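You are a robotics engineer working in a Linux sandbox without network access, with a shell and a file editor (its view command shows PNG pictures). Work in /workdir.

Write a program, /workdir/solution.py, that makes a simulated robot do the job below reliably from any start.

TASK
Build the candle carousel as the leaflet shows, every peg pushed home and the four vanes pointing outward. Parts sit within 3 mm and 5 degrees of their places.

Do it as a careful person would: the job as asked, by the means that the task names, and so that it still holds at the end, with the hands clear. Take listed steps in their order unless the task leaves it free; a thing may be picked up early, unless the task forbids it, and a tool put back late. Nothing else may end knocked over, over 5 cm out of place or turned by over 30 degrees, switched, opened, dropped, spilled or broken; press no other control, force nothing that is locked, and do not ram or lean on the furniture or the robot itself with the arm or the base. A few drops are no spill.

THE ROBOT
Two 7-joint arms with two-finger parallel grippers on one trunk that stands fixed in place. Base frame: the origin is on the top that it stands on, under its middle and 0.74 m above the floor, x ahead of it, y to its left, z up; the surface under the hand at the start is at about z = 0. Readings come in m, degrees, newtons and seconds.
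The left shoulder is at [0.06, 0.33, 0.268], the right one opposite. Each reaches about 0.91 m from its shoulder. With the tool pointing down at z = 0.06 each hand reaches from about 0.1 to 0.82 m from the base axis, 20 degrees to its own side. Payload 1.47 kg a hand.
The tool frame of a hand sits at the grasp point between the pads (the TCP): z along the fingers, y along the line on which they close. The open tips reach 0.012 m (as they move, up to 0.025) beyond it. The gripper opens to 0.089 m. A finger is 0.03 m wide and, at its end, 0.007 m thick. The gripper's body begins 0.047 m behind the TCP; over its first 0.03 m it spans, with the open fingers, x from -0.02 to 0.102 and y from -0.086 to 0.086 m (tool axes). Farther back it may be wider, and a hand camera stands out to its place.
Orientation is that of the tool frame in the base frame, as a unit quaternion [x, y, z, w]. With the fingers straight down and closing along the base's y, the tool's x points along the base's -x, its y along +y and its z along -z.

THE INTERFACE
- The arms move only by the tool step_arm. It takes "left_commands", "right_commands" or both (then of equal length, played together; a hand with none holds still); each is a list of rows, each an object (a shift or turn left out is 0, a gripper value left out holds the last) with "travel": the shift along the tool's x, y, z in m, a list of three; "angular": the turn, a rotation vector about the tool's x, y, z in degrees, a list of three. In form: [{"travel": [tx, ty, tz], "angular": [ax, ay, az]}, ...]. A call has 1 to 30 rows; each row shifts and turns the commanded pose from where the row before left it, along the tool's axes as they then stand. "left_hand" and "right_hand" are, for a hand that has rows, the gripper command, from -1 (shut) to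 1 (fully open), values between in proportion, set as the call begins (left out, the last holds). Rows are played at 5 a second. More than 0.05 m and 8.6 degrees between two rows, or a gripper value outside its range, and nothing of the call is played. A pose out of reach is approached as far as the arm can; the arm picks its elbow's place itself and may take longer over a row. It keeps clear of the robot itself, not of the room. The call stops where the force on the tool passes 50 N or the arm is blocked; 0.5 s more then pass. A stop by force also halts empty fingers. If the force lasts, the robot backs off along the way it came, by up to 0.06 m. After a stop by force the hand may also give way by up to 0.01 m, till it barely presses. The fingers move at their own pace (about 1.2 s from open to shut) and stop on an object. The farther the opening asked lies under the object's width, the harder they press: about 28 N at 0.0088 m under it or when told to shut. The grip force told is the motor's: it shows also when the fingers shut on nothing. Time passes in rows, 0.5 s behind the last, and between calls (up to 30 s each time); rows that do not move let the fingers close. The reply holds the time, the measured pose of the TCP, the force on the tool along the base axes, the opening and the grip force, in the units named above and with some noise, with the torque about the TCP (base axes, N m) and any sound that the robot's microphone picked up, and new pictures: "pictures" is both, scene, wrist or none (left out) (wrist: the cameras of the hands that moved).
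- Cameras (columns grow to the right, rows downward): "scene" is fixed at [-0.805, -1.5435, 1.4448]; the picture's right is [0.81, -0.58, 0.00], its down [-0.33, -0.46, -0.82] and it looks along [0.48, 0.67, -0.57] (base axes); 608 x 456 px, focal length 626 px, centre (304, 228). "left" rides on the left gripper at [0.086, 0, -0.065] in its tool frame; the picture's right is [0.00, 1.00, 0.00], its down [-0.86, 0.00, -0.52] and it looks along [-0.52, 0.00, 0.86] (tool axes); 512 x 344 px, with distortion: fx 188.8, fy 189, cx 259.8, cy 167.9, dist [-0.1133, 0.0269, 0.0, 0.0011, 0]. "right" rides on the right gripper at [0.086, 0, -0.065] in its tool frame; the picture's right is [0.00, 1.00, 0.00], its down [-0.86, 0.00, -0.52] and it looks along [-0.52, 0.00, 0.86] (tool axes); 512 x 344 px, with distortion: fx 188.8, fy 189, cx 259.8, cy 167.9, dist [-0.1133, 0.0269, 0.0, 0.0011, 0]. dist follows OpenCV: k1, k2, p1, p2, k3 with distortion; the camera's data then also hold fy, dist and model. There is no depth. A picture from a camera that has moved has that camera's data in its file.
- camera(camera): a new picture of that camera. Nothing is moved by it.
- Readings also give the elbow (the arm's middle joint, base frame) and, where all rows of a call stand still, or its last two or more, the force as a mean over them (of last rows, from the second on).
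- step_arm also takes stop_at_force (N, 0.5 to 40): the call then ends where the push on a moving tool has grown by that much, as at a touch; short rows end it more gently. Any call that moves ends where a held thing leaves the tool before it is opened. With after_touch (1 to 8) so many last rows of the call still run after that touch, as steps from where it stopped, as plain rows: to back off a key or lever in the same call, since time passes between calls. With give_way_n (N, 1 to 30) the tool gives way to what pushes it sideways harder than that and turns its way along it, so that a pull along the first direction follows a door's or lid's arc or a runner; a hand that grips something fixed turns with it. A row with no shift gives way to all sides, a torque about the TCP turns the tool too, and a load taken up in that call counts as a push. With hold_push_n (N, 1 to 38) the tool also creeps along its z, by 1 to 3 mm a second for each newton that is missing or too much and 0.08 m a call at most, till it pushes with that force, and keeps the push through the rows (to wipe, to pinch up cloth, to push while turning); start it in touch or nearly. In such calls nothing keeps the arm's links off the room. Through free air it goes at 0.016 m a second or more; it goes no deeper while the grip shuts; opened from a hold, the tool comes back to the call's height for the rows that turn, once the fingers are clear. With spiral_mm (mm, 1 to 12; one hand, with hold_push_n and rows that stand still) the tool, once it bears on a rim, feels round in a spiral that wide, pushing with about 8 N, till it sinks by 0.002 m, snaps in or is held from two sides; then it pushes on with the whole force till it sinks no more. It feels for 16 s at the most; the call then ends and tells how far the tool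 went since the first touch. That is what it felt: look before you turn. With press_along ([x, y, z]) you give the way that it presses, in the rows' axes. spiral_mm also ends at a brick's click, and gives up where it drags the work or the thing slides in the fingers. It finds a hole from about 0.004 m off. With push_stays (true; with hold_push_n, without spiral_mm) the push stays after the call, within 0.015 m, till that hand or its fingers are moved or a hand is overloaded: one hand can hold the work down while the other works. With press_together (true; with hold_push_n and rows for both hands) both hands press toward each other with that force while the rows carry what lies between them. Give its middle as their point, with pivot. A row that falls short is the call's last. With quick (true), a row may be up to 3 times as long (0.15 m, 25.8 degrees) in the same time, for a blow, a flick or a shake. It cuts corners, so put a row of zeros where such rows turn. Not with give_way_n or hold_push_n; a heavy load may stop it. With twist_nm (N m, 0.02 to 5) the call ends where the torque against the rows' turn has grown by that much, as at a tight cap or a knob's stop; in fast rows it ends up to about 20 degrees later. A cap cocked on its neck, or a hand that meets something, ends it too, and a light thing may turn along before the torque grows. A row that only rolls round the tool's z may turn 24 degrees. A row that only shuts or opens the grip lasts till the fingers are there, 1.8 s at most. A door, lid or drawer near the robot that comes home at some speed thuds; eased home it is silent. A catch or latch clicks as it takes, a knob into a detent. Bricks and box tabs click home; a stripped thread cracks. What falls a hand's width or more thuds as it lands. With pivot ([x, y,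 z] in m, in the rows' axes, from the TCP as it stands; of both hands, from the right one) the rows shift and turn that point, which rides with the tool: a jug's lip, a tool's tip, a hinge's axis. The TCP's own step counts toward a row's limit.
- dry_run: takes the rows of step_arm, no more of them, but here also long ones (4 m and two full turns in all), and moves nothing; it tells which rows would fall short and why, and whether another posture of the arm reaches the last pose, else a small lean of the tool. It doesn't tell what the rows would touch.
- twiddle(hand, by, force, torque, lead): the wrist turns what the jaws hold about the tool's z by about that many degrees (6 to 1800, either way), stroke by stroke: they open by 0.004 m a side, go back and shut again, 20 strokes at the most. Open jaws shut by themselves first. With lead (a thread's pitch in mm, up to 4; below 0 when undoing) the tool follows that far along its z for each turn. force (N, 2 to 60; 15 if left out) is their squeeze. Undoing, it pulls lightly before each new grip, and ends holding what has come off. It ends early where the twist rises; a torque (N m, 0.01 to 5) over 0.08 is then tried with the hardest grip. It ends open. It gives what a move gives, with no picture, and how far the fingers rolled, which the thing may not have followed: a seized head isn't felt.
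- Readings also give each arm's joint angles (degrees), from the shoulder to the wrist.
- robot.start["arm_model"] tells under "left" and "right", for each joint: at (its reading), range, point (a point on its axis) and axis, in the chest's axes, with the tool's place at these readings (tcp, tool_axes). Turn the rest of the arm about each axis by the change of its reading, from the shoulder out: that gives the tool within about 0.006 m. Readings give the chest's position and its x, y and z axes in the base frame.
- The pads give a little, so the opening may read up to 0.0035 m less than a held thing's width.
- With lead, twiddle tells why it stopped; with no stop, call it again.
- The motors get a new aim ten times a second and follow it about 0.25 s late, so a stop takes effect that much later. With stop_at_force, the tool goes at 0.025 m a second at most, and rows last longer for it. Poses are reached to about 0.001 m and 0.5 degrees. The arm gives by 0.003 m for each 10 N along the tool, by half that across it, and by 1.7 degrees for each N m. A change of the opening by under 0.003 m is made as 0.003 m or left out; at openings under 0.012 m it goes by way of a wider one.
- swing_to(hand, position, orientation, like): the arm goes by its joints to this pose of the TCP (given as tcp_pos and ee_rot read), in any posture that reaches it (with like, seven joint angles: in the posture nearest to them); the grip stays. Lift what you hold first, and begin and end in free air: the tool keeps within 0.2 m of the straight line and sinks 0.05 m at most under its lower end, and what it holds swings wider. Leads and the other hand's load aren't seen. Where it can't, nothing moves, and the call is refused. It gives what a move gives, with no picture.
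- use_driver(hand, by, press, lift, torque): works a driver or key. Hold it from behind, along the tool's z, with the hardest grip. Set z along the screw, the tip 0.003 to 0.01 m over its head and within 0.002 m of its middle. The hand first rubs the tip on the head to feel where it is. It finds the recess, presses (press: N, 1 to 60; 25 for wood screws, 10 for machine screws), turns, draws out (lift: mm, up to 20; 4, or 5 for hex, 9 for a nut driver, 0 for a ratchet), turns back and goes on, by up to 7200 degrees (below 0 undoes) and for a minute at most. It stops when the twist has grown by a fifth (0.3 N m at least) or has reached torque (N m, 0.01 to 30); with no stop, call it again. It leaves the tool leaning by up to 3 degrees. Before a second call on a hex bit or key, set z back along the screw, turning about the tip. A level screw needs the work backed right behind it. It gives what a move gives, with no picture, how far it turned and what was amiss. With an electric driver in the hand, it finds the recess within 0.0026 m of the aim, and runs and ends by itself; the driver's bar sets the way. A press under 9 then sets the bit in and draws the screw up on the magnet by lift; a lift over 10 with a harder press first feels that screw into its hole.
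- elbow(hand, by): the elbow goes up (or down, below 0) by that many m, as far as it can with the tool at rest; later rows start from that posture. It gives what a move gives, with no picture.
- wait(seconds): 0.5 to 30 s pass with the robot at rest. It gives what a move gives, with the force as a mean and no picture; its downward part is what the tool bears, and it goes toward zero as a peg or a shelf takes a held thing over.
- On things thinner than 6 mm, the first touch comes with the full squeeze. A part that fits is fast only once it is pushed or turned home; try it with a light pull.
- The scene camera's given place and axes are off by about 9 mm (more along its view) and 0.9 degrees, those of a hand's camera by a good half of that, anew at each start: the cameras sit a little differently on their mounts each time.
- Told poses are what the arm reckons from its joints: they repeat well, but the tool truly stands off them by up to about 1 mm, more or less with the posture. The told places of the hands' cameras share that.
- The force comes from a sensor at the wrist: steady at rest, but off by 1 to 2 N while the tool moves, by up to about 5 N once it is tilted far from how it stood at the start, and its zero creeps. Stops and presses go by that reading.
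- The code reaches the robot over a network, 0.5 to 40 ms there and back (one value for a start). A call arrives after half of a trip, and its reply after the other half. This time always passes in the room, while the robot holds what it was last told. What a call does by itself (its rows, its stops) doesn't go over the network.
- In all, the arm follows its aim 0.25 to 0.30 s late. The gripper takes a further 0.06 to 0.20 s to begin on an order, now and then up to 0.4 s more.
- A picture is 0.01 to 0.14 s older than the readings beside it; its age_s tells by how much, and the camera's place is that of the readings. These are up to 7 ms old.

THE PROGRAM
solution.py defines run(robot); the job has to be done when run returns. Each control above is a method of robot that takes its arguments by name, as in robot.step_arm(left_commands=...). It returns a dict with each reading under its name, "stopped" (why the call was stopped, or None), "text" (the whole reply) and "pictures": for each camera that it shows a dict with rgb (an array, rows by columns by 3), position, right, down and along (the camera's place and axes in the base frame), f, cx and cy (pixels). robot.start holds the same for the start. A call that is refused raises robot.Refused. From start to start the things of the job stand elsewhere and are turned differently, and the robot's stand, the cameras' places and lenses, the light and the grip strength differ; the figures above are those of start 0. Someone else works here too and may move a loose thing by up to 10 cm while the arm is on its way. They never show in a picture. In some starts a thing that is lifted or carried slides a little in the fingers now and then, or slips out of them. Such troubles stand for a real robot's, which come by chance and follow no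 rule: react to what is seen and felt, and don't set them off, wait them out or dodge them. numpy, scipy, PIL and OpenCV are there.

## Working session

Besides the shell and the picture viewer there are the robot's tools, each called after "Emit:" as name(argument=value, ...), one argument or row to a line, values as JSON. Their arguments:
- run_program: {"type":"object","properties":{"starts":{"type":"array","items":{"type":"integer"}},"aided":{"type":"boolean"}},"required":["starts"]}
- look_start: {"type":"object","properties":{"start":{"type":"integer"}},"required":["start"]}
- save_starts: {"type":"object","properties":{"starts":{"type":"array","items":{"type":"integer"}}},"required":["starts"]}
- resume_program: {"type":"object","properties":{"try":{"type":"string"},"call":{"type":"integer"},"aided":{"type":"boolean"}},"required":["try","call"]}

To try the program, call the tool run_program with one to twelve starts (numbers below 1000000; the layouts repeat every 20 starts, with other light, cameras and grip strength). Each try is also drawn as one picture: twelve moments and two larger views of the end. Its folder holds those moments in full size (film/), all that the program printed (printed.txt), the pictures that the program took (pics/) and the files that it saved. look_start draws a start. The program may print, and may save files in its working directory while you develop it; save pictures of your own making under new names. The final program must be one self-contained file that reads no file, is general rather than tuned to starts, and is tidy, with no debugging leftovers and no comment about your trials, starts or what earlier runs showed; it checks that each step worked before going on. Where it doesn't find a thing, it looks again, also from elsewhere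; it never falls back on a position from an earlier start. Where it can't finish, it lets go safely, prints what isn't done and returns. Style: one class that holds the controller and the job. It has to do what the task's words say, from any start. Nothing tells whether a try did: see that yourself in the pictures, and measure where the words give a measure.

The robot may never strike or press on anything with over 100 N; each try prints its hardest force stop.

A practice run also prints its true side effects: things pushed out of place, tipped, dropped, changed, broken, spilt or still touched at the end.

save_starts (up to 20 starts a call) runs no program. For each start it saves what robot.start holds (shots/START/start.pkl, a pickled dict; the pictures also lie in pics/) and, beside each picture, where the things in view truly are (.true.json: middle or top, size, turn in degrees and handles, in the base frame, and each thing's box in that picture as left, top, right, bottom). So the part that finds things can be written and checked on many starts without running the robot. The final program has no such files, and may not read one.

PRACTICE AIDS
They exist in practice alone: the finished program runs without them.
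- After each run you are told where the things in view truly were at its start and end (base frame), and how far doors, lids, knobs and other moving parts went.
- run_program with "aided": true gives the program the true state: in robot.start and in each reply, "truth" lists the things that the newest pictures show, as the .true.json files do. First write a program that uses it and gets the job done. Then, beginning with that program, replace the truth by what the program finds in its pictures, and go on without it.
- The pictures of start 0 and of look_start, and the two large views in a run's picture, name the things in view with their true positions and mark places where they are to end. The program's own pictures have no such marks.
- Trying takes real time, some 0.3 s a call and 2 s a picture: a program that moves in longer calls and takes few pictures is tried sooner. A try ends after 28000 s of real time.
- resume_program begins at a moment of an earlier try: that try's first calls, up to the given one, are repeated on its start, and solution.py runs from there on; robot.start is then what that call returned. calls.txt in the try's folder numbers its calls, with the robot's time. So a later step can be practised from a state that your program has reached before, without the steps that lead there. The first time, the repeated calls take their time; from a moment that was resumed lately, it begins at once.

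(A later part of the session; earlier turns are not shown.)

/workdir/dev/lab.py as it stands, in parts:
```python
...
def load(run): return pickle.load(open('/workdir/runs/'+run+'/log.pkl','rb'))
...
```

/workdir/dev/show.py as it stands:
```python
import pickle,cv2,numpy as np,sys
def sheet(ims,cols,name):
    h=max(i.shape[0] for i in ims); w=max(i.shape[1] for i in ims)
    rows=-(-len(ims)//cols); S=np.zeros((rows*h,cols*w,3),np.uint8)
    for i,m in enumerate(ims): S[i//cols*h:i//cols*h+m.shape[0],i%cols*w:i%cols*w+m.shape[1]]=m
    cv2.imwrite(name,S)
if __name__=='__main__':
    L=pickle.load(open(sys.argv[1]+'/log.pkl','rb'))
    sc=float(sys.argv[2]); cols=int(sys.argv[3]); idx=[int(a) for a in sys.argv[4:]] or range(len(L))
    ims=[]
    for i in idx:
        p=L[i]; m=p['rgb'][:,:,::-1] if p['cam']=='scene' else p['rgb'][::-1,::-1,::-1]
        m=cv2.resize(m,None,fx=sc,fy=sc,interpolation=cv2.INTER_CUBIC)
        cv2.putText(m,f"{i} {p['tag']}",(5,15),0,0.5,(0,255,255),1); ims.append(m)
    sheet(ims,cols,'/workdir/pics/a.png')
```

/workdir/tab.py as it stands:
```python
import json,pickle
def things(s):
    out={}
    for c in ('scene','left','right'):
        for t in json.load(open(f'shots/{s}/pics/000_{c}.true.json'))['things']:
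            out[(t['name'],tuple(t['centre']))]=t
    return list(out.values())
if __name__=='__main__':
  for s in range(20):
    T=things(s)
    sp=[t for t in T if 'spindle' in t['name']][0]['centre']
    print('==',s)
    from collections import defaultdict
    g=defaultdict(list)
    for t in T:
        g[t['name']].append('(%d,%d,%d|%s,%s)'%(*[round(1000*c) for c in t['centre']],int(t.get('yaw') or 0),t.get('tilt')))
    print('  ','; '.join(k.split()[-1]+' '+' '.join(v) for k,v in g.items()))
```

```bash
cd /workdir; timeout 60 python3 tab.py | cut -c1-900; ls runs/003_start1 runs/003_start1/pics | head -50
```

```text
== 0
   base (275,-25,28|-90,0); spindle (320,115,102|-90,0); pillar (315,190,82|-90,0) (315,245,82|-90,0); bar (395,165,20|-90,0); hub (390,-140,22|-90,0); vane (55,-196,12|22,77) (275,-253,28|-90,3) (335,-253,28|-90,3) (395,-253,28|-90,3); candle (230,115,50|-90,0) (230,160,50|-90,0) (230,205,50|-90,0) (230,250,50|-90,0); leaflet (556,-207,133|-90,0); t-shirt (574,136,35|0,None)
== 1
   base (234,-39,28|107,0); spindle (320,115,102|-90,0); pillar (315,190,82|-90,0) (315,245,82|-90,0); bar (395,165,20|-90,0); hub (402,-67,22|7,0); vane (173,-248,24|111,77) (275,-253,28|-90,3) (335,-253,28|-90,3) (395,-253,28|-90,3); candle (230,115,50|-90,0) (230,160,50|-90,0) (230,205,50|-90,0) (230,250,50|-90,0); t-shirt (574,136,35|0,None); leaflet (550,-225,133|-90,0)
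== 2
   base (294,-14,28|-77,0); spindle (370,165,102|-90,0); pillar (365,240,82|-90,0) (365,295,82|-90,0); bar (445,215,20|-90,0); hub (440,-90,22|-90,0); vane (325,-203,28|-90,3) (385,-203,28|-90,3) (445,-203,28|-90,3); candle (280,165,50|-90,0) (280,210,50|-90,0) (280,255,50|-90,0) (280,300,50|-90,0); leaflet (603,-166,133|-90,0); t-shirt (624,186,35|0,None); board (340,25,14|-90,0)
== 3
   base (275,-25,28|-90,0); spindle (320,115,102|-90,0); pillar (315,190,82|-90,0) (315,245,82|-90,0); bar (400,130,20|-92,0); hub (339,-156,22|91,0); vane (162,-240,15|-40,15) (275,-253,28|-90,3) (335,-253,28|-90,3) (395,-253,28|-90,3); candle (230,115,50|-90,0) (230,160,50|-90,0) (230,205,50|-90,0) (230,250,50|-90,0); leaflet (550,-225,133|-90,0); board (290,-25,14|-90,0)
== 4
   base (325,25,28|-90,0); spindle (370,165,102|-90,0); pillar (365,240,82|-90,0) (365,295,82|-90,0); bar (460,182,20|75,0); hub (440,-90,22|-90,0); vane (162,-206,17|171,77) (325,-203,28|-90,3) (385,-203,28|-90,3) (339,-120,24|-174,77); candle (280,165,50|-90,0) (280,210,50|-90,0) (280,255,50|-90,0) (280,300,50|-90,0); leaflet (600,-175,133|-90,0); board (340,25,14|-90,0)
== 5
   base (325,25,28|-90,0); spindle (370,165,102|-90,0); pillar (365,240,82|-90,0) (365,295,82|-90,0); bar (445,215,20|-90,0); hub (440,-90,22|-90,0); vane (134,-174,11|141,168) (325,-203,28|-90,3) (385,-203,28|-90,3) (445,-203,28|-90,3); candle (280,165,50|-90,0) (280,210,50|-90,0) (280,255,50|-90,0) (280,300,50|-90,0); leaflet (600,-175,133|-90,0); board (340,25,14|-90,0)
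== 6
   base (275,-25,28|-90,0); spindle (320,115,102|-90,0); pillar (315,190,82|-90,0) (315,245,82|-90,0); bar (404,127,20|91,0); hub (390,-140,22|-90,0); vane (128,-231,13|-130,37) (275,-253,28|-90,3) (335,-253,28|-90,3) (395,-253,28|-90,3); candle (230,115,50|-90,0) (230,160,50|-90,0) (230,205,50|-90,0) (230,250,50|-90,0); leaflet (550,-225,133|-90,0); board (290,-25,14|-90,0)
== 7
   base (276,13,28|-35,0); spindle (345,183,102|-97,0); pillar (365,240,82|-90,0) (365,295,82|-90,0); bar (431,244,20|78,0); hub (440,-90,22|-90,0); vane (202,-210,15|-63,15) (325,-203,28|-90,3) (385,-203,28|-90,3) (445,-203,28|-90,3); candle (280,165,50|-90,0) (280,210,50|-90,0) (280,255,50|-90,0) (280,300,50|-90,0); leaflet (600,-175,133|-90,0); board (340,25,14|-90,0)
== 8
   base (325,25,28|-90,0); spindle (337,185,102|12,0); pillar (365,240,82|-90,0) (365,295,82|-90,0); bar (445,215,20|-90,0); hub (440,-90,22|-90,0); vane (227,-255,18|-171,29) (325,-203,28|-90,3) (385,-203,28|-90,3) (445,-203,28|-90,3); candle (280,165,50|-90,0) (280,210,50|-90,0) (280,255,50|-90,0) (280,300,50|-90,0); leaflet (606,-142,133|-91,0); t-shirt (624,186,35|0,None)
== 9
   base (293,-14,28|89,0); spindle (431,7,102|110,0); pillar (365,240,82|-90,0) (365,295,82|-90,0); bar (426,198,20|-73,0); hub (440,-90,22|-90,0); vane (157,-198,7|-105,33) (325,-203,28|-90,3) (385,-203,28|-90,3) (445,-203,28|-90,3); candle (280,165,50|-90,0) (280,210,50|-90,0) (280,255,50|-90,0) (280,300,50|-90,0); leaflet (600,-175,133|-90,0); board (340,25,14|-90,0)
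== 10
   base (325,25,28|-90,0); spindle (370,165,102|-90,0); pillar (365,240,82|-90,0) (365,295,82|-90,0); bar (445,215,20|-90,0); hub (440,-90,22|-90,0); vane (203,-172,15|-60,15) (325,-203,28|-90,3) (385,-203,28|-90,3) (445,-203,28|-90,3); candle (280,165,50|-90,0) (280,210,50|-90,0) (280,255,50|-90,0) (280,300,50|-90,0); leaflet (600,-175,133|-90,0); board (340,25,14|-90,0)
== 11
   base (304,-5,28|20,0); spindle (370,165,102|-90,0); pillar (365,240,82|-90,0) (365,295,82|-90,0); bar (445,215,20|-90,0); hub (469,89,22|-87,0); vane (213,-187,24|-94,77) (325,-203,28|-90,3) (385,-203,28|-90,3) (445,-203,28|-90,3); candle (280,165,50|-90,0) (280,210,50|-90,0) (280,255,50|-90,0) (280,300,50|-90,0); leaflet (600,-175,133|-90,0); t-shirt (624,186,35|0,None)
== 12
   base (325,25,28|-90,0); spindle (356,183,102|-176,0); pillar (365,240,82|-90,0) (365,295,82|-90,0); bar (465,134,20|94,0); hub (440,-90,22|-90,0); vane (180,-245,18|139,83) (324,-115,24|-180,77) (385,-203,28|-90,3) (445,-203,28|-90,3); candle (280,165,50|-90,0) (280,210,50|-90,0) (280,255,50|-90,0) (280,300,50|-90,0); leaflet (600,-175,133|-90,0); board (340,25,14|-90,0)
== 13
   base (282,20,28|-98,0); spindle (347,169,102|-26,0); pillar (365,240,82|-90,0) (365,295,82|-90,0); bar (445,215,20|-90,0); hub (453,52,22|9,0); vane (216,-230,17|-156,26) (269,-134,24|-161,6) (385,-203,28|-90,3) (445,-203,28|-90,3); candle (280,165,50|-90,0) (280,210,50|-90,0) (280,255,50|-90,0) (280,300,50|-90,0); leaflet (600,-175,133|-90,0); board (340,25,14|-90,0)
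== 14
   base (275,-25,28|-90,0); spindle (320,115,102|-90,0); pillar (315,190,82|-90,0) (315,245,82|-90,0); bar (428,100,20|93,0); hub (390,-140,22|-90,0); vane (189,-233,24|-19,6) (263,-138,24|-12,77) (335,-253,28|-90,3) (395,-253,28|-90,3); candle (230,115,50|-90,0) (230,160,50|-90,0) (230,205,50|-90,0) (230,250,50|-90,0); leaflet (550,-225,133|-90,0); t-shirt (574,136,35|0,None)
== 15
   base (325,25,28|-90,0); spindle (370,165,102|-90,0); pillar (365,240,82|-90,0) (365,295,82|-90,0); bar (445,215,20|-90,0); hub (327,-105,22|96,0); vane (216,-226,16|171,33) (325,-203,28|-90,3) (385,-203,28|-90,3) (445,-203,28|-90,3); candle (280,165,50|-90,0) (280,210,50|-90,0) (280,255,50|-90,0) (280,300,50|-90,0); board (340,25,14|-90,0); leaflet (600,-175,133|-90,0)
== 16
   base (325,25,28|-90,0); spindle (370,165,102|-90,0); pillar (365,240,82|-90,0) (365,295,82|-90,0); bar (445,215,20|-90,0); hub (440,-90,22|-90,0); vane (210,-251,16|-145,23) (325,-203,28|-90,3) (385,-203,28|-90,3) (445,-203,28|-90,3); candle (280,165,50|-90,0) (280,210,50|-90,0) (280,255,50|-90,0) (280,300,50|-90,0); t-shirt (624,186,35|0,None); board (340,25,14|-90,0)
== 17
   base (250,-91,28|-94,0); spindle (286,122,102|-110,0); pillar (315,190,82|-90,0) (315,245,82|-90,0); bar (395,165,20|-90,0); hub (407,-48,22|91,0); vane (185,-283,24|121,77) (275,-253,28|-90,3) (335,-253,28|-90,3) (415,-231,24|83,7); candle (230,115,50|-90,0) (230,160,50|-90,0) (230,205,50|-90,0) (230,250,50|-90,0); t-shirt (574,136,35|0,None); leaflet (550,-225,133|-90,0)
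== 18
   base (310,-10,28|-95,0); spindle (384,151,102|-90,0); pillar (379,226,82|-90,0) (379,281,82|-90,0); bar (459,201,20|-90,0); hub (471,-26,22|179,0); vane (176,-176,12|86,77) (339,-217,28|-90,4) (399,-217,28|-90,3) (459,-217,28|-90,3); candle (294,151,50|-90,0) (294,196,50|-90,0) (294,241,50|-90,0) (294,286,50|-90,0); leaflet (601,-175,133|-90,0); board (354,11,14|-90,0)
== 19
   base (305,-20,28|-1,0); spindle (370,165,102|-90,0); pillar (365,240,82|-90,0) (365,295,82|-90,0); bar (445,215,20|-90,0); hub (440,-90,22|-90,0); vane (231,-330,11|-170,168) (325,-203,28|-90,3) (385,-203,28|-90,3) (445,-203,28|-90,3); candle (280,165,50|-90,0) (280,210,50|-90,0) (280,255,50|-90,0) (280,300,50|-90,0); t-shirt (624,186,35|0,None); board (340,25,14|-90,0)
runs/003_start1:
calls.txt
film
film.png
log.pkl
pics
printed.txt
solution.py

runs/003_start1/pics:
000_left.json
000_left.png
000_right.json
000_right.png
000_scene.json
000_scene.png
003_right.json
003_right.png
006_right.json
006_right.png
008_right.json
008_right.png
010_right.json
010_right.png
013_right.json
013_right.png
015_right.json
015_right.png
017_right.json
017_right.png
019_right.json
019_right.png
```

View /workdir/start0/pics/000_scene.png

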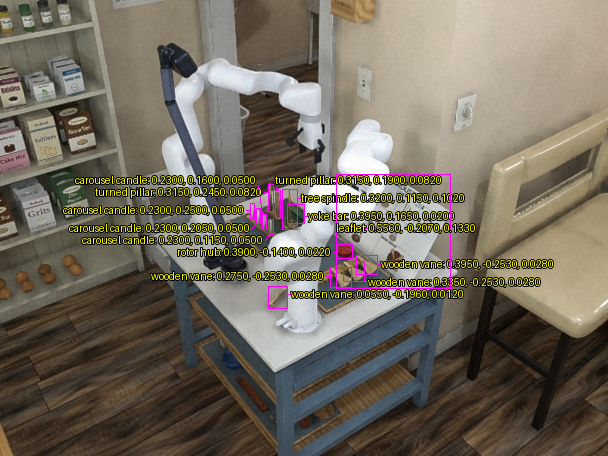

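View /workdir/pics/a.png

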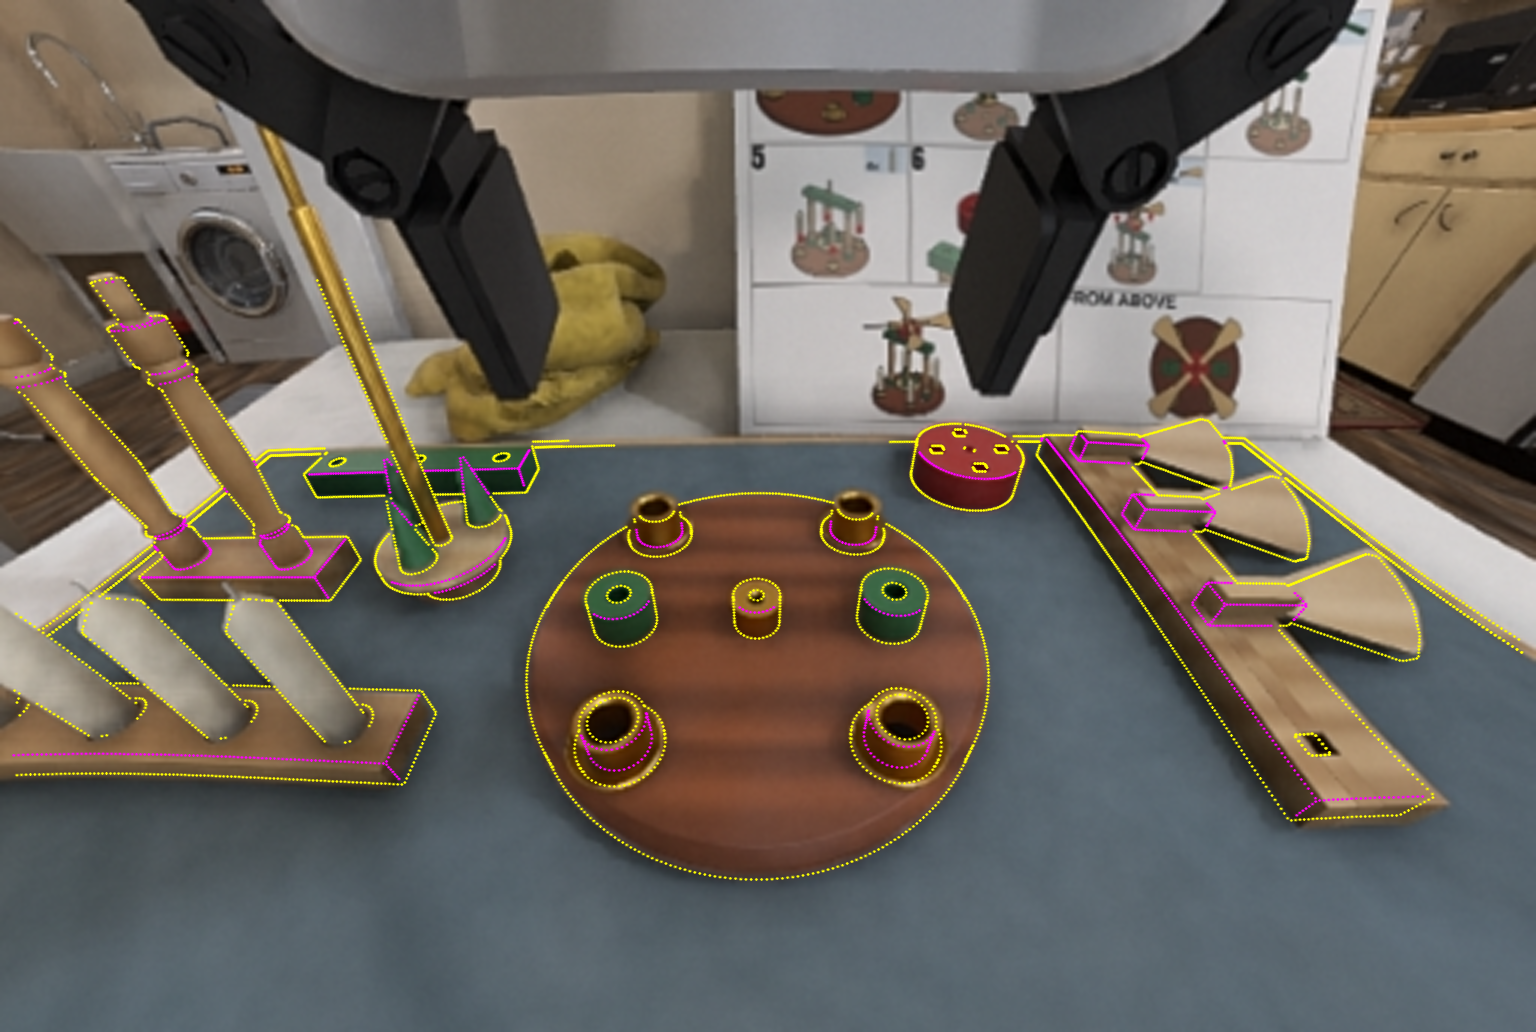

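```bash
cd /workdir/dev; cat > t3.py <<'E'
from lab import *
for r in ['004_start9','005_start5','006_start5','007_start5','008_start5']:
    L=load(r); print(r,[(i,p['cam'][0],p['tag']) for i,p in enumerate(L)])
L=load('004_start9')
seen={}
for p in L:
    for t in p['truth'] or []: seen[(t['name'],tuple(t['centre']))]=t
for t in seen.values(): print({k:v for k,v in t.items() if k not in('box',)})
E
timeout 60 python3 t3.py | cut -c1-700
```

```text
004_start9 [(0, 'r', 'base'), (1, 'r', 'base'), (2, 'r', 'base'), (3, 'r', 'hub'), (4, 'r', 'vane'), (5, 'r', 'vane'), (6, 'r', 'vane'), (7, 'r', 'lvane'), (8, 'r', 'lvane'), (9, 'l', 'spindle'), (10, 'l', 'spindle'), (11, 'l', 'pillars'), (12, 'l', 'candles')]
005_start5 [(0, 'r', 'hi0'), (1, 'r', 'hi-45'), (2, 'r', 'hi-90'), (3, 'r', 'hi-135'), (4, 'r', 'hi-180'), (5, 'r', 'hi-225'), (6, 'r', 'base'), (7, 'r', 'base'), (8, 'r', 'base'), (9, 'r', 'base'), (10, 'r', 'w0.089'), (11, 'r', 'w0.060'), (12, 'r', 'w0.030'), (13, 'r', 'w0.010'), (14, 'r', 'w0.000'), (15, 'l', 'hi0'), (16, 'l', 'hi45'), (17, 'l', 'hi90'), (18, 'l', 'hi135'), (19, 'l', 'hi180'), (20, 'l', 'hi225'), (21, 'l', 'w0.089'), (22, 'l', 'w0.060'), (23, 'l', 'w0.030'), (24, 'l', 'w0.010'), (25, 'l', 'w0.000')]
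006_start5 [(0, 'l', 'open'), (1, 'l', 'spindle'), (2, 'r', 'spindle'), (3, 'l', ''), (4, 'r', 'spindle'), (5, 'l', ''), (6, 'r', ''), (7, 'r', ''), (8, 'l', 'open'), (9, 'l', 'pillar'), (10, 'r', 'pillar'), (11, 'l', ''), (12, 'l', ''), (13, 'r', ''), (14, 'r', ''), (15, 'l', 'open'), (16, 'l', 'pillar'), (17, 'r', 'pillar'), (18, 'l', ''), (19, 'l', ''), (20, 'r', ''), (21, 'r', '')]
007_start5 [(0, 'r', ''), (1, 'l', 'open'), (2, 'l', 'yoke'), (3, 'l', ''), (4, 'r', ''), (5, 'l', ''), (6, 'r', ''), (7, 'l', ''), (8, 'r', ''), (9, 'r', ''), (10, 'r', ''), (11, 'l', ''), (12, 'l', 'open'), (13, 'l', 'candle')]
008_start5 [(0, 'l', ''), (1, 'r', ''), (2, 'r', ''), (3, 'l', ''), (4, 'r', 'open'), (5, 'r', 'hub'), (6, 'r', ''), (7, 'l', ''), (8, 'r', ''), (9, 'l', ''), (10, 'r', ''), (11, 'l', ''), (12, 'r', 'open'), (13, 'r', 'vane'), (14, 'l', ''), (15, 'r', ''), (16, 'l', ''), (17, 'r', ''), (18, 'l', ''), (19, 'r', ''), (20, 'l', '')]
```

```bash
cd /workdir/dev; cat > t3.py <<'E'
from lab import *
for r,idx in [('005_start5',[0,7]),('008_start5',[13,17])]:
  L=load(r)
  for i in idx:
    print(r,i)
    for t in L[i]['truth'] or []: print({k:v for k,v in t.items() if k not in('box',)})
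print(json.load(open('../shots/9/pics/000_right.true.json')))
E
timeout 60 python3 t3.py | cut -c1-1500 | head -70; timeout 60 python3 show.py ../runs/004_start9 1.0 3 0 1 2 3 4 5 6 7 8 9 10 11 12
```

```text
005_start5 0
{'name': 'carousel base', 'centre': [0.325, 0.025, 0.028], 'size': [0.172, 0.172, 0.031], 'yaw': -90.0, 'tilt': 0, 'foot_top_z': [0.012, 0.043]}
{'name': 'tree spindle', 'centre': [0.37, 0.165, 0.102], 'size': [0.058, 0.058, 0.18], 'yaw': -90.0, 'tilt': 0, 'foot_top_z': [0.012, 0.192]}
{'name': 'turned pillar', 'centre': [0.365, 0.24, 0.082], 'size': [0.016, 0.016, 0.138], 'yaw': -90.0, 'tilt': 0, 'foot_top_z': [0.013, 0.151]}
{'name': 'turned pillar', 'centre': [0.365, 0.295, 0.082], 'size': [0.016, 0.016, 0.138], 'yaw': -90.0, 'tilt': 0, 'foot_top_z': [0.013, 0.151]}
{'name': 'yoke bar', 'centre': [0.445, 0.215, 0.02], 'size': [0.128, 0.024, 0.016], 'yaw': -90.0, 'tilt': 0, 'foot_top_z': [0.012, 0.028]}
{'name': 'rotor hub', 'centre': [0.44, -0.09, 0.022], 'size': [0.057, 0.057, 0.02], 'yaw': -90.0, 'tilt': 0, 'foot_top_z': [0.012, 0.032]}
{'name': 'wooden vane', 'centre': [0.134, -0.174, 0.011], 'size': [0.097, 0.04, 0.031], 'yaw': 141.0, 'tilt': 168, 'foot_top_z': [-0.008, 0.031]}
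{'name': 'wooden vane', 'centre': [0.325, -0.203, 0.028], 'size': [0.097, 0.04, 0.031], 'yaw': -90.0, 'tilt': 3, 'foot_top_z': [0.009, 0.046]}
{'name': 'wooden vane', 'centre': [0.385, -0.203, 0.028], 'size': [0.097, 0.04, 0.031], 'yaw': -90.0, 'tilt': 3, 'foot_top_z': [0.009, 0.046]}
{'name': 'wooden vane', 'centre': [0.445, -0.203, 0.028], 'size': [0.097, 0.04, 0.031], 'yaw': -90.0, 'tilt': 3, 'foot_top_z': [0.009, 0.046]}
{'name': 'carousel candle', 'centre': [0.28, 0.165, 0.05], 'size': [0.014, 0.014, 0.075], 'yaw': -90.0, 'tilt': 0, 'foot_top_z': [0.012, 0.087]}
{'name': 'carousel candle', 'centre': [0.28, 0.21, 0.05], 'size': [0.014, 0.014, 0.075], 'yaw': -90.0, 'tilt': 0, 'foot_top_z': [0.012, 0.087]}
{'name': 'carousel candle', 'centre': [0.28, 0.255, 0.05], 'size': [0.014, 0.014, 0.075], 'yaw': -90.0, 'tilt': 0, 'foot_top_z': [0.012, 0.087]}
{'name': 'carousel candle', 'centre': [0.28, 0.3, 0.05], 'size': [0.014, 0.014, 0.075], 'yaw': -90.0, 'tilt': 0, 'foot_top_z': [0.012, 0.087]}
{'name': 'parts board', 'centre': [0.34, 0.025, 0.014], 'size': [0.66, 0.3, 0.027], 'yaw': -90.0, 'tilt': 0, 'foot_top_z': [0.0, 0.027]}
{'name': 'leaflet', 'centre': [0.6, -0.175, 0.133], 'size': [0.42, 0.193, 0.265], 'yaw': -90.0, 'tilt': 0, 'foot_top_z': [0.0, 0.265]}
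005_start5 7
{'name': 'carousel base', 'centre': [0.325, 0.025, 0.028], 'size': [0.172, 0.172, 0.031], 'yaw': -90.0, 'tilt': 0, 'foot_top_z': [0.012, 0.043]}
{'name': 'tree spindle', 'centre': [0.37, 0.165, 0.102], 'size': [0.058, 0.058, 0.18], 'yaw': -90.0, 'tilt': 0, 'foot_top_z': [0.012, 0.192]}
{'name': 'turned pillar', 'centre': [0.365, 0.24, 0.082], 'size': [0.016, 0.016, 0.138], 'yaw': -90.0, 'tilt': 0, 'foot_top_z': [0.013, 0.151]}
{'name': 'turned pillar', 'centre': [0.365, 0.295, 0.082], 'size': [0.016, 0.016, 0.138], 'yaw': -90.0, 'tilt': 0, 'foot_top_z': [0.013, 0.151]}
{'name': 'yoke bar', 'centre': [0.445, 0.215, 0.02], 'size': [0.128, 0.024, 0.016], 'yaw': -90.0, 'tilt': 0, 'foot_top_z': [0.012, 0.028]}
{'name': 'rotor hub', 'centre': [0.44, -0.09, 0.022], 'size': [0.057, 0.057, 0.02], 'yaw': -90.0, 'tilt': 0, 'foot_top_z': [0.012, 0.032]}
{'name': 'wooden vane', 'centre': [0.134, -0.174, 0.011], 'size': [0.097, 0.04, 0.031], 'yaw': 141.0, 'tilt': 168, 'foot_top_z': [-0.008, 0.031]}
{'name': 'wooden vane', 'centre': [0.325, -0.203, 0.028], 'size': [0.097, 0.04, 0.031], 'yaw': -90.0, 'tilt': 3, 'foot_top_z': [0.009, 0.046]}
{'name': 'wooden vane', 'centre': [0.385, -0.203, 0.028], 'size': [0.097, 0.04, 0.031], 'yaw': -90.0, 'tilt': 3, 'foot_top_z': [0.009, 0.046]}
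{'name': 'wooden vane', 'centre': [0.445, -0.203, 0.028], 'size': [0.097, 0.04, 0.031], 'yaw': -90.0, 'tilt': 3, 'foot_top_z': [0.009, 0.046]}
{'name': 'carousel candle', 'centre': [0.28, 0.165, 0.05], 'size': [0.014, 0.014, 0.075], 'yaw': -90.0, 'tilt': 0, 'foot_top_z': [0.012, 0.087]}
{'name': 'carousel candle', 'centre': [0.28, 0.21, 0.05], 'size': [0.014, 0.014, 0.075], 'yaw': -90.0, 'tilt': 0, 'foot_top_z': [0.012, 0.087]}
{'name': 'carousel candle', 'centre': [0.28, 0.255, 0.05], 'size': [0.014, 0.014, 0.075], 'yaw': -90.0, 'tilt': 0, 'foot_top_z': [0.012, 0.087]}
{'name': 'carousel candle', 'centre': [0.28, 0.3, 0.05], 'size': [0.014, 0.014, 0.075], 'yaw': -90.0, 'tilt': 0, 'foot_top_z': [0.012, 0.087]}
{'name': 'parts board', 'centre': [0.34, 0.025, 0.014], 'size': [0.66, 0.3, 0.027], 'yaw': -90.0, 'tilt': 0, 'foot_top_z': [0.0, 0.027]}
{'name': 'leaflet', 'centre': [0.6, -0.175, 0.133], 'size': [0.42, 0.193, 0.265], 'yaw': -90.0, 'tilt': 0, 'foot_top_z': [0.0, 0.265]}
008_start5 13
{'name': 'carousel base', 'centre': [0.325, 0.025, 0.028], 'size': [0.172, 0.172, 0.031], 'yaw': -90.0, 'tilt': 0, 'foot_top_z': [0.012, 0.043]}
{'name': 'tree spindle', 'centre': [0.325, 0.025, 0.118], 'size': [0.058, 0.058, 0.18], 'yaw': -90.0, 'tilt': 0, 'foot_top_z': [0.028, 0.208]}
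{'name': 'turned pillar', 'centre': [0.325, -0.025, 0.098], 'size': [0.016, 0.016, 0.138], 'yaw': 1.0, 'tilt': 0, 'foot_top_z': [0.029, 0.167]}
{'name': 'turned pillar', 'centre': [0.324, 0.075, 0.098], 'size': [0.016, 0.016, 0.138], 'yaw': -166.0, 'tilt': 0, 'foot_top_z': [0.029, 0.167]}
{'name': 'yoke bar', 'centre': [0.325, 0.025, 0.161], 'size': [0.128, 0.024, 0.016], 'yaw': -90.0, 'tilt': 0, 'foot_top_z': [0.153, 0.169]}
{'name': 'rotor hub', 'centre': [0.444, 0.019, 0.022], 'size': [0.057, 0.057, 0.02], 'yaw': -99.0, 'tilt': 0, 'foot_top_z': [0.012, 0.032]}
{'name': 'wooden vane', 'centre': [0.134, -0.174, 0.011], 'size': [0.097, 0.04, 0.031], 'yaw': 141.0, 'tilt': 168, 'foot_top_z': [-0.008, 0.031]}
{'name': 'wooden vane', 'centre': [0.324, -0.202, 0.303], 'size': [0.097, 0.04, 0.031], 'yaw': -90.0, 'tilt': 6, 'foot_top_z': [0.282, 0.324]}
{'name': 'wooden vane', 'centre': [0.385, -0.203, 0.027], 'size': [0.097, 0.04, 0.031], 'yaw': -90.0, 'tilt': 6, 'foot_top_z': [0.006, 0.048]}
{'name': 'wooden vane', 'centre': [0.445, -0.203, 0.027], 'size': [0.097, 0.04, 0.031], 'yaw': -90.0, 'tilt': 6, 'foot_top_z': [0.006, 0.048]}
{'name': 'parts board', 'centre': [0.34, 0.025, 0.014], 'size': [0.66, 0.3, 0.027], 'yaw': -90.0, 'tilt': 0, 'foot_top_z': [0.0, 0.027]}
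{'name': 'leaflet', 'centre': [0.6, -0.175, 0.133], 'size': [0.42, 0.193, 0.265], 'yaw': -90.0, 'tilt': 0, 'foot_top_z': [0.0, 0.265]}
{'name': 'yellow t-shirt', 'centre': [0.624, 0.186, 0.035], 'corners': [[0.721, 0.183, 0.031], [0.606, 0.309, 0.005], [0.509, 0.216, 0.003], [0.675, 0.1, 0.059]], 'top_z': 0.103, 'own_corners': [[0.648, 0.126, 0.001], [0.601, 0.177, 0.001], [0.635, 0.292, 0.001], [0.663, 0.21, 0.001]], 'lies_open': 0.17, 'neck': [0.645, 0.202, 0.077]}
008_start5 17
{'name': 'carousel base', 'centre': [0.325, 0.025, 0.028], 'size': [0.172, 0.172, 0.031], 'yaw': -90.0, 'tilt': 0, 'foot_top_z': [0.012, 0.043]}
{'name': 'tree spindle', 'centre': [0.325, 0.025, 0.118], 'size': [0.058, 0.058, 0.18], 'yaw': -90.0, 'tilt': 0, 'foot_top_z': [0.028, 0.208]}
{'name': 'turned pillar', 'centre': [0.325, -0.025, 0.098], 'size': [0.016, 0.016, 0.138], 'yaw': 1.0, 'tilt': 0, 'foot_top_z': [0.029, 0.167]}
{'name': 'turned pillar', 'centre': [0.324, 0.075, 0.098], 'size': [0.016, 0.016, 0.138], 'yaw': -166.0, 'tilt': 0, 'foot_top_z': [0.029, 0.167]}
{'name': 'yoke bar', 'centre': [0.325, 0.025, 0.161], 'size': [0.128, 0.024, 0.016], 'yaw': -90.0, 'tilt': 0, 'foot_top_z': [0.153, 0.169]}
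{'name': 'rotor hub', 'centre': [0.444, 0.019, 0.022], 'size': [0.057, 0.057, 0.02], 'yaw': -99.0, 'tilt': 0, 'foot_top_z': [0.012, 0.032]}
{'name': 'wooden vane', 'centre': [0.134, -0.174, 0.011], 'size': [0.097, 0.04, 0.031], 'yaw': 141.0, 'tilt': 168, 'foot_top_z': [-0.008, 0.031]}
{'name': 'wooden vane', 'centre': [0.284, -0.016, 0.195], 'size': [0.097, 0.04, 0.031], 'yaw': -135.0, 'tilt': 6, 'foot_top_z': [0.175, 0.216]}
{'name': 'wooden vane', 'centre': [0.385, -0.203, 0.027], 'size': [0.097, 0.04, 0.031], 'yaw': -90.0, 'tilt': 6, 'foot_top_z': [0.006, 0.048]}
{'name': 'wooden vane', 'centre': [0.445, -0.203, 0.027], 'size': [0.097, 0.04, 0.031], 'yaw': -90.0, 'tilt': 6, 'foot_top_z': [0.006, 0.048]}
{'name': 'carousel candle', 'centre': [0.273, 0.069, 0.066], 'size': [0.014, 0.014, 0.075], 'yaw': 179.0, 'tilt': 0, 'foot_top_z': [0.028, 0.103]}
{'name': 'carousel candle', 'centre': [0.28, 0.21, 0.05], 'size': [0.014, 0.014, 0.075], 'yaw': -90.0, 'tilt': 0, 'foot_top_z': [0.012, 0.087]}
{'name': 'carousel candle', 'centre': [0.28, 0.255, 0.05], 'size': [0.014, 0.014, 0.075], 'yaw': -90.0, 'tilt': 0, 'foot_top_z': [0.012, 0.087]}
{'name': 'parts board', 'centre': [0.34, 0.025, 0.014], 'size': [0.66, 0.3, 0.027], 'yaw': -90.0, 'tilt': 0, 'foot_top_z': [0.0, 0.027]}
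{'name': 'leaflet', 'centre': [0.6, -0.175, 0.133], 'size': [0.42, 0.193, 0.265], 'yaw': -90.0, 'tilt': 0, 'foot_top_z': [0.0, 0.265]}
{'name': 'yellow t-shirt', 'centre': [0.624, 0.186, 0.035], 'corners': [[0.721, 0.183, 0.031], [0.606, 0.309, 0.005], [0.509, 0.216, 0.003], [0.675, 0.1, 0.059]], 'top_z': 0.103, 'own_corners': [[0.648, 0.126, 0.001], [0.601, 0.177, 0.001], [0.635, 0.292, 0.001], [0.663, 0.21, 0.001]], 'lies_open': 0.17, 'neck': [0.645, 0.202, 0.077]}
{'time_s': 0.0, 'things': [{'name': 'carousel base', 'centre': [0.293, -0.014, 0.028], 'size': [0.172, 0.172, 0.031], 'yaw': 89.0, 'tilt': 0, 'foot_top_z': [0.012, 0.043], 'box': [267, -14, 380, 111]}, {'name': 'tree spindle', 'centre': [0.431, 0.007, 0.102], 'size': [0.058, 0.058, 0.18], 'yaw': 110.0, 'tilt': 0, 'foot_top_z': [0.012, 0.192], 'box': [308, 122, 367, 195]}, {'name': 'turned pillar', 'centre': [0.365, 0.24, 0.082], 'size': [0.016, 0.016, 0.138], 'yaw': -90.0, 'tilt': 0, 'foot_top_z': [0.013, 0.151], 'box': [446, 101, 526, 128]}, {'name': 'turned pillar', 'centre': [0.365, 0.295, 0.082], 'size': [0.016, 0.016, 0.138], 'yaw': -90.0, 'tilt': 0, 'foot_top_z': [0.013, 0.151], 'box': [474, 101, 526, 115]}, {'name': 'yoke bar', 'centre': [0.426, 0.198, 0.02], 'size': [0.128, 0.024, 0.016], 'yaw': -73.0, 'tilt': 0, 'foot_top_z': [0.012, 0.028], 'box': [382, 118, 451, 151]}, {'name': 'rotor hub', 'centre': [0.44, -0.09, 0.022], 'size': [0.057, 0.057, 0.02], 'yaw': -90.0, 'tilt': 0, 'foot_top_z': [0.012, 0.032], 'box': [256, 124, 288, 157]}, {'name': 'wooden vane', 'centre': [0.157, -0.198, 0.007], 'size': [0.097, 0.04, 0.031], 'yaw': -105.0, 'tilt': 33, 'foot_top_z': [-0.026, 0.039]}, {'name': 'wooden vane', 'centre': [0.325, -0.203, 0.028], 'size': [0.097, 0.04, 0.031], 'yaw': -90.0, 'tilt': 3, 'foot_top_z':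 [0.009, 0.046], 'box': [173, 62, 233, 92]}, {'name': 'wooden vane', 'centre': [0.385, -0.203, 0.028], 'size': [0.097, 0.04, 0.031], 'yaw': -90.0, 'tilt': 3, 'foot_t
```

View /workdir/pics/a.png

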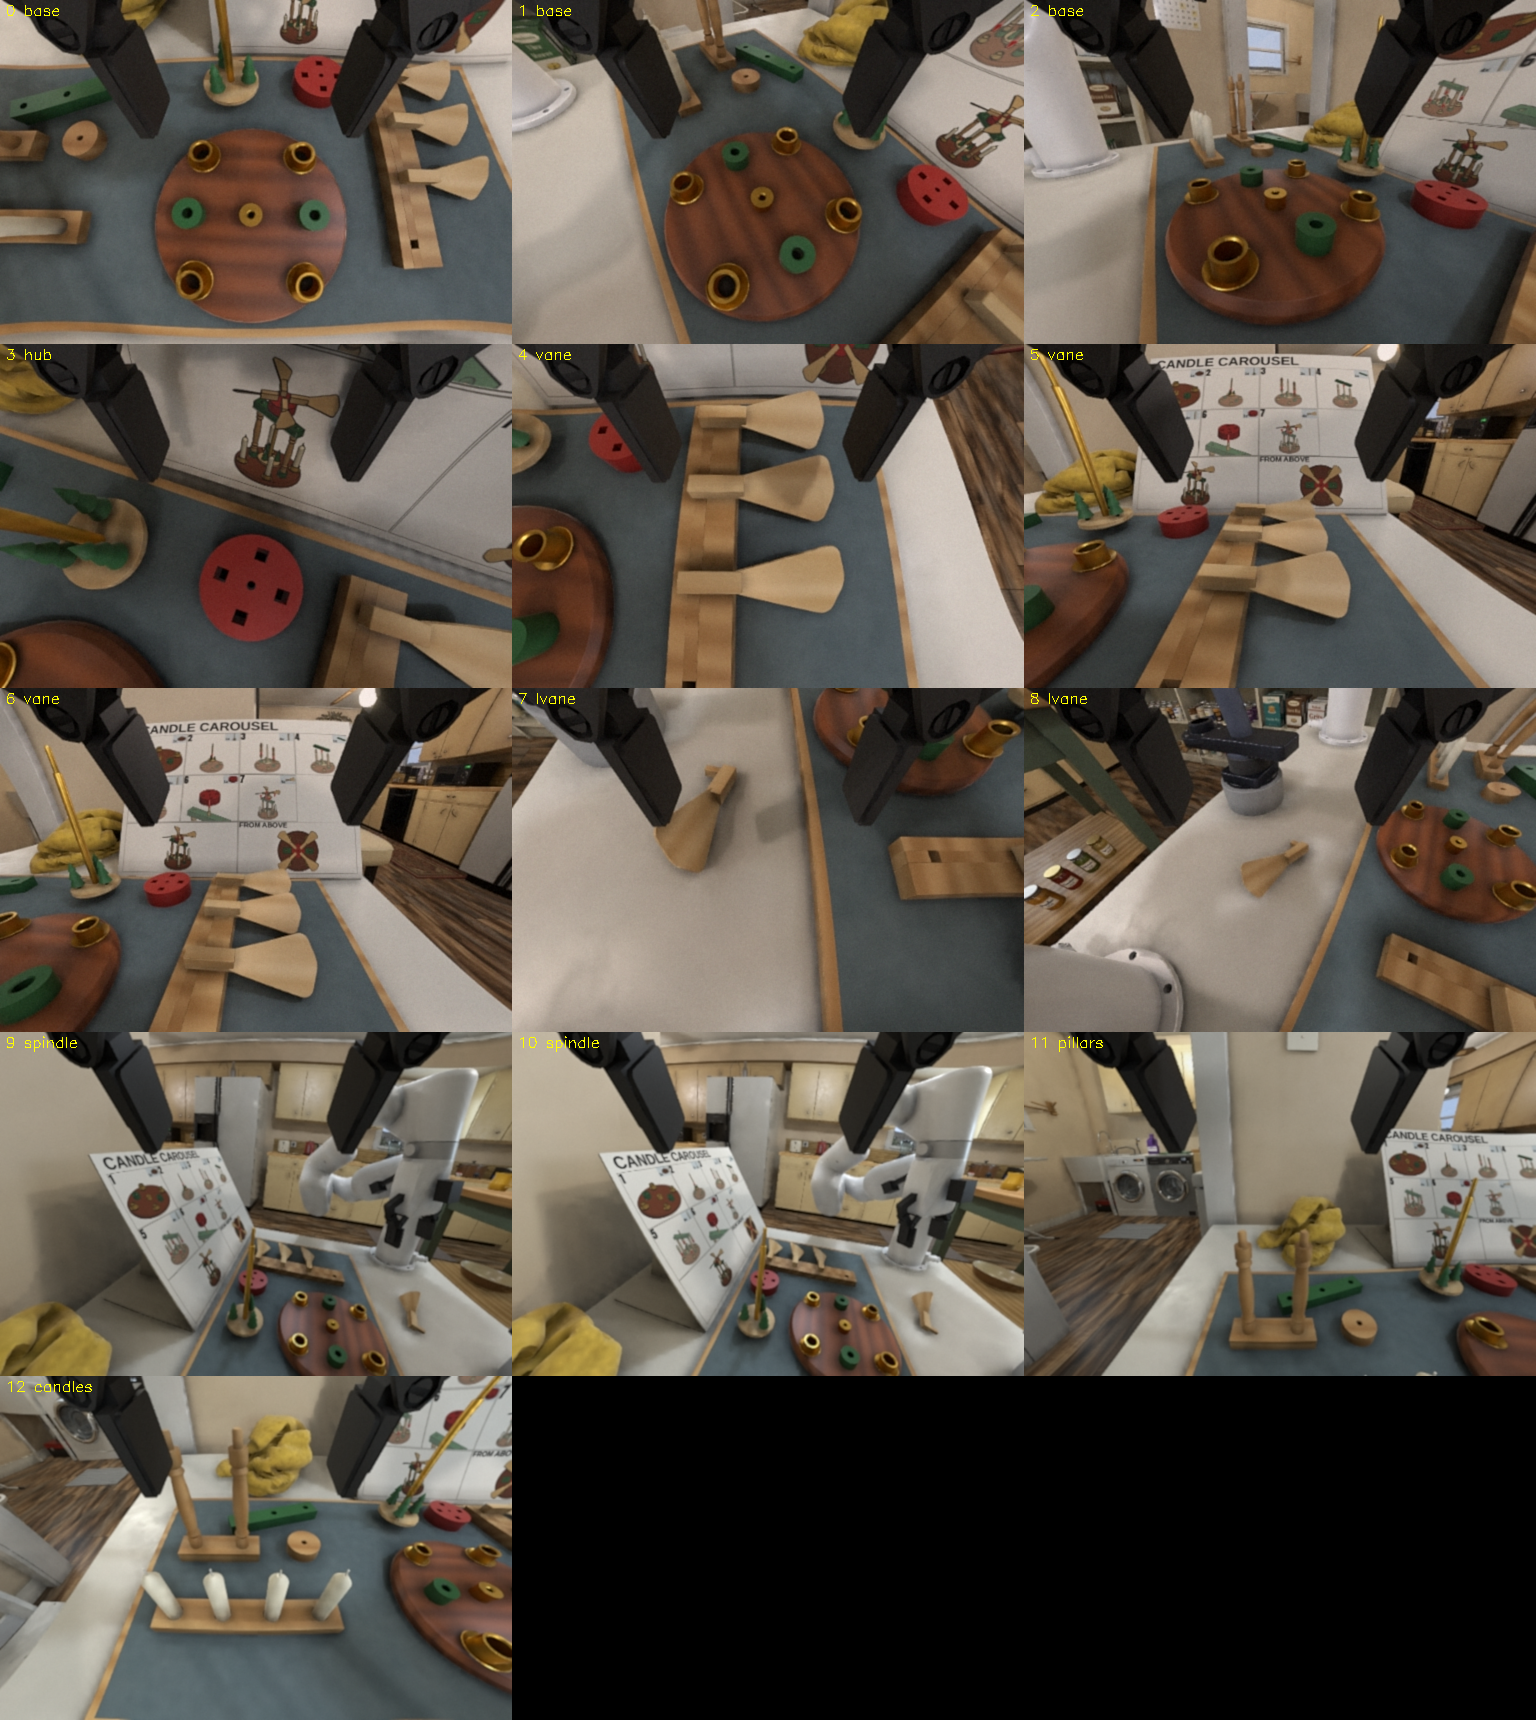

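```bash
cd /workdir; cat runs/008_start5/solution.py; cut -c1-150 runs/008_start5/calls.txt | awk 'NR>0' | tail -120 | head -70; grep -c . runs/008_start5/calls.txt
```

```text
import sys; sys.path.insert(0,'/workdir/dev')
from kit import *
def run(robot):
    k=Kit(robot); h='left'
    P=[0.274,0.068]
    k.go(h,P+[0.3],0); k.move(h,P+[0.16],DOWN); k.fine(h,P+[0.135],DOWN); k.fine(h,P+[0.135],DOWN); k.pic(h); k.pic('right'); k.tell('candle')
    k.down(h,18,0.002,3); k.pic('right'); k.tell('candle'); k.dz(h,0.002); k.grip(h,0.035); k.move(h,P+[0.3]); k.pic(h); k.tell('candle')
    k.move(h,[0.3,0.25,0.35])
    k.upd(robot.swing_to(hand='right',position=[0.28,-0.2,0.3],orientation=[0,1,0,0],like=[50,-20,-10,120,0,80,-140]))
    Rs=Rz(-50)@Ry(-50)@DOWN
    k.move(h,np.array([0.21,0.17,0.28])-Rs@CAM,Rs); k.say(h); print(k.st['left_joint angles'])
    h='right'
    k.pick(h,[0.44,-0.09,0.037],0,'hub',0.08)
    R=Rz(-45)@DOWN
    k.go(h,[0.325,0.025,0.3],-45); k.fine(h,[0.325,0.025,0.245],R); k.fine(h,[0.325,0.025,0.245],R); k.pic(h); k.pic('left'); k.tell('hub')
    k.down(h,22,0.002,3); k.pic(h); k.pic('left'); k.tell('hub'); k.dz(h,0.002); k.grip(h,0.08); k.move(h,[0.325,0.025,0.29],R); k.pic(h); k.pic('left'); k.tell('hub')
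    k.pick(h,[0.325,-0.173,0.053],-90,'vane',0.035)
    d=np.array([-1,1,0])/2**.5; R=Rz(-135)@DOWN; d=-R[:,0]
    c=np.array([0.325,0.025,0])+d*0.028
    k.go(h,c+[0,0,0.3],-135); k.fine(h,c+[0,0,0.27],R); k.pic('left'); k.fine(h,c+[0,0,0.25],R); k.pic(h); k.pic('left'); k.tell('vane')
    k.down(h,14,0.002,3); k.pic(h); k.pic('left'); k.tell('vane'); k.dz(h,0.002); k.grip(h,0.03); k.move(h,c+[0,0,0.29],R); k.pic(h); k.pic('left'); k.tell('vane'); k.tell('hub'); k.tell('spindle')
    k.save()
163 204.1 s step_arm
164 205.3 s step_arm
165 206.4 s step_arm
166 207.6 s step_arm
167 208.8 s step_arm
168 208.8 s camera
169 209.9 s step_arm
170 211.1 s step_arm
171 212.3 s step_arm
172 213.4 s step_arm
173 214.6 s step_arm
174 215.8 s step_arm
175 216.9 s step_arm
176 218.1 s step_arm
177 219.3 s step_arm
178 220.4 s step_arm
179 221.6 s step_arm
180 222.8 s step_arm
181 223.9 s step_arm
182 223.9 s camera
183 223.9 s camera
184 225.4 s step_arm
185 226.6 s step_arm
186 228.1 s step_arm
187 230.1 s step_arm
188 231.2 s step_arm
189 231.3 s camera
190 232.6 s step_arm
191 234.0 s step_arm
192 235.8 s step_arm
193 235.8 s camera
194 238.7 s step_arm
195 240.1 s step_arm
196 241.7 s step_arm
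197 242.8 s step_arm
198 242.8 s camera
199 242.8 s camera
200 244.0 s step_arm
201 245.2 s step_arm
202 246.3 s step_arm
203 247.5 s step_arm
204 248.7 s step_arm
205 249.8 s step_arm
206 251.0 s step_arm
207 252.1 s step_arm
208 253.3 s step_arm
209 254.5 s step_arm
210 255.6 s step_arm
211 256.8 s step_arm
212 257.9 s step_arm
213 259.1 s step_arm
214 260.3 s step_arm
215 260.3 s camera
216 261.5 s step_arm
217 262.6 s step_arm
218 264.2 s step_arm
219 264.2 s camera
220 265.8 s step_arm
221 269.0 s swing_to
222 271.3 s step_arm
223 273.1 s step_arm
224 274.0 s step_arm
225 276.1 s step_arm
226 277.9 s step_arm
227 279.1 s step_arm
228 279.1 s camera
229 281.0 s step_arm
230 282.4 s step_arm
231 284.3 s step_arm
232 284.3 s camera
282
```

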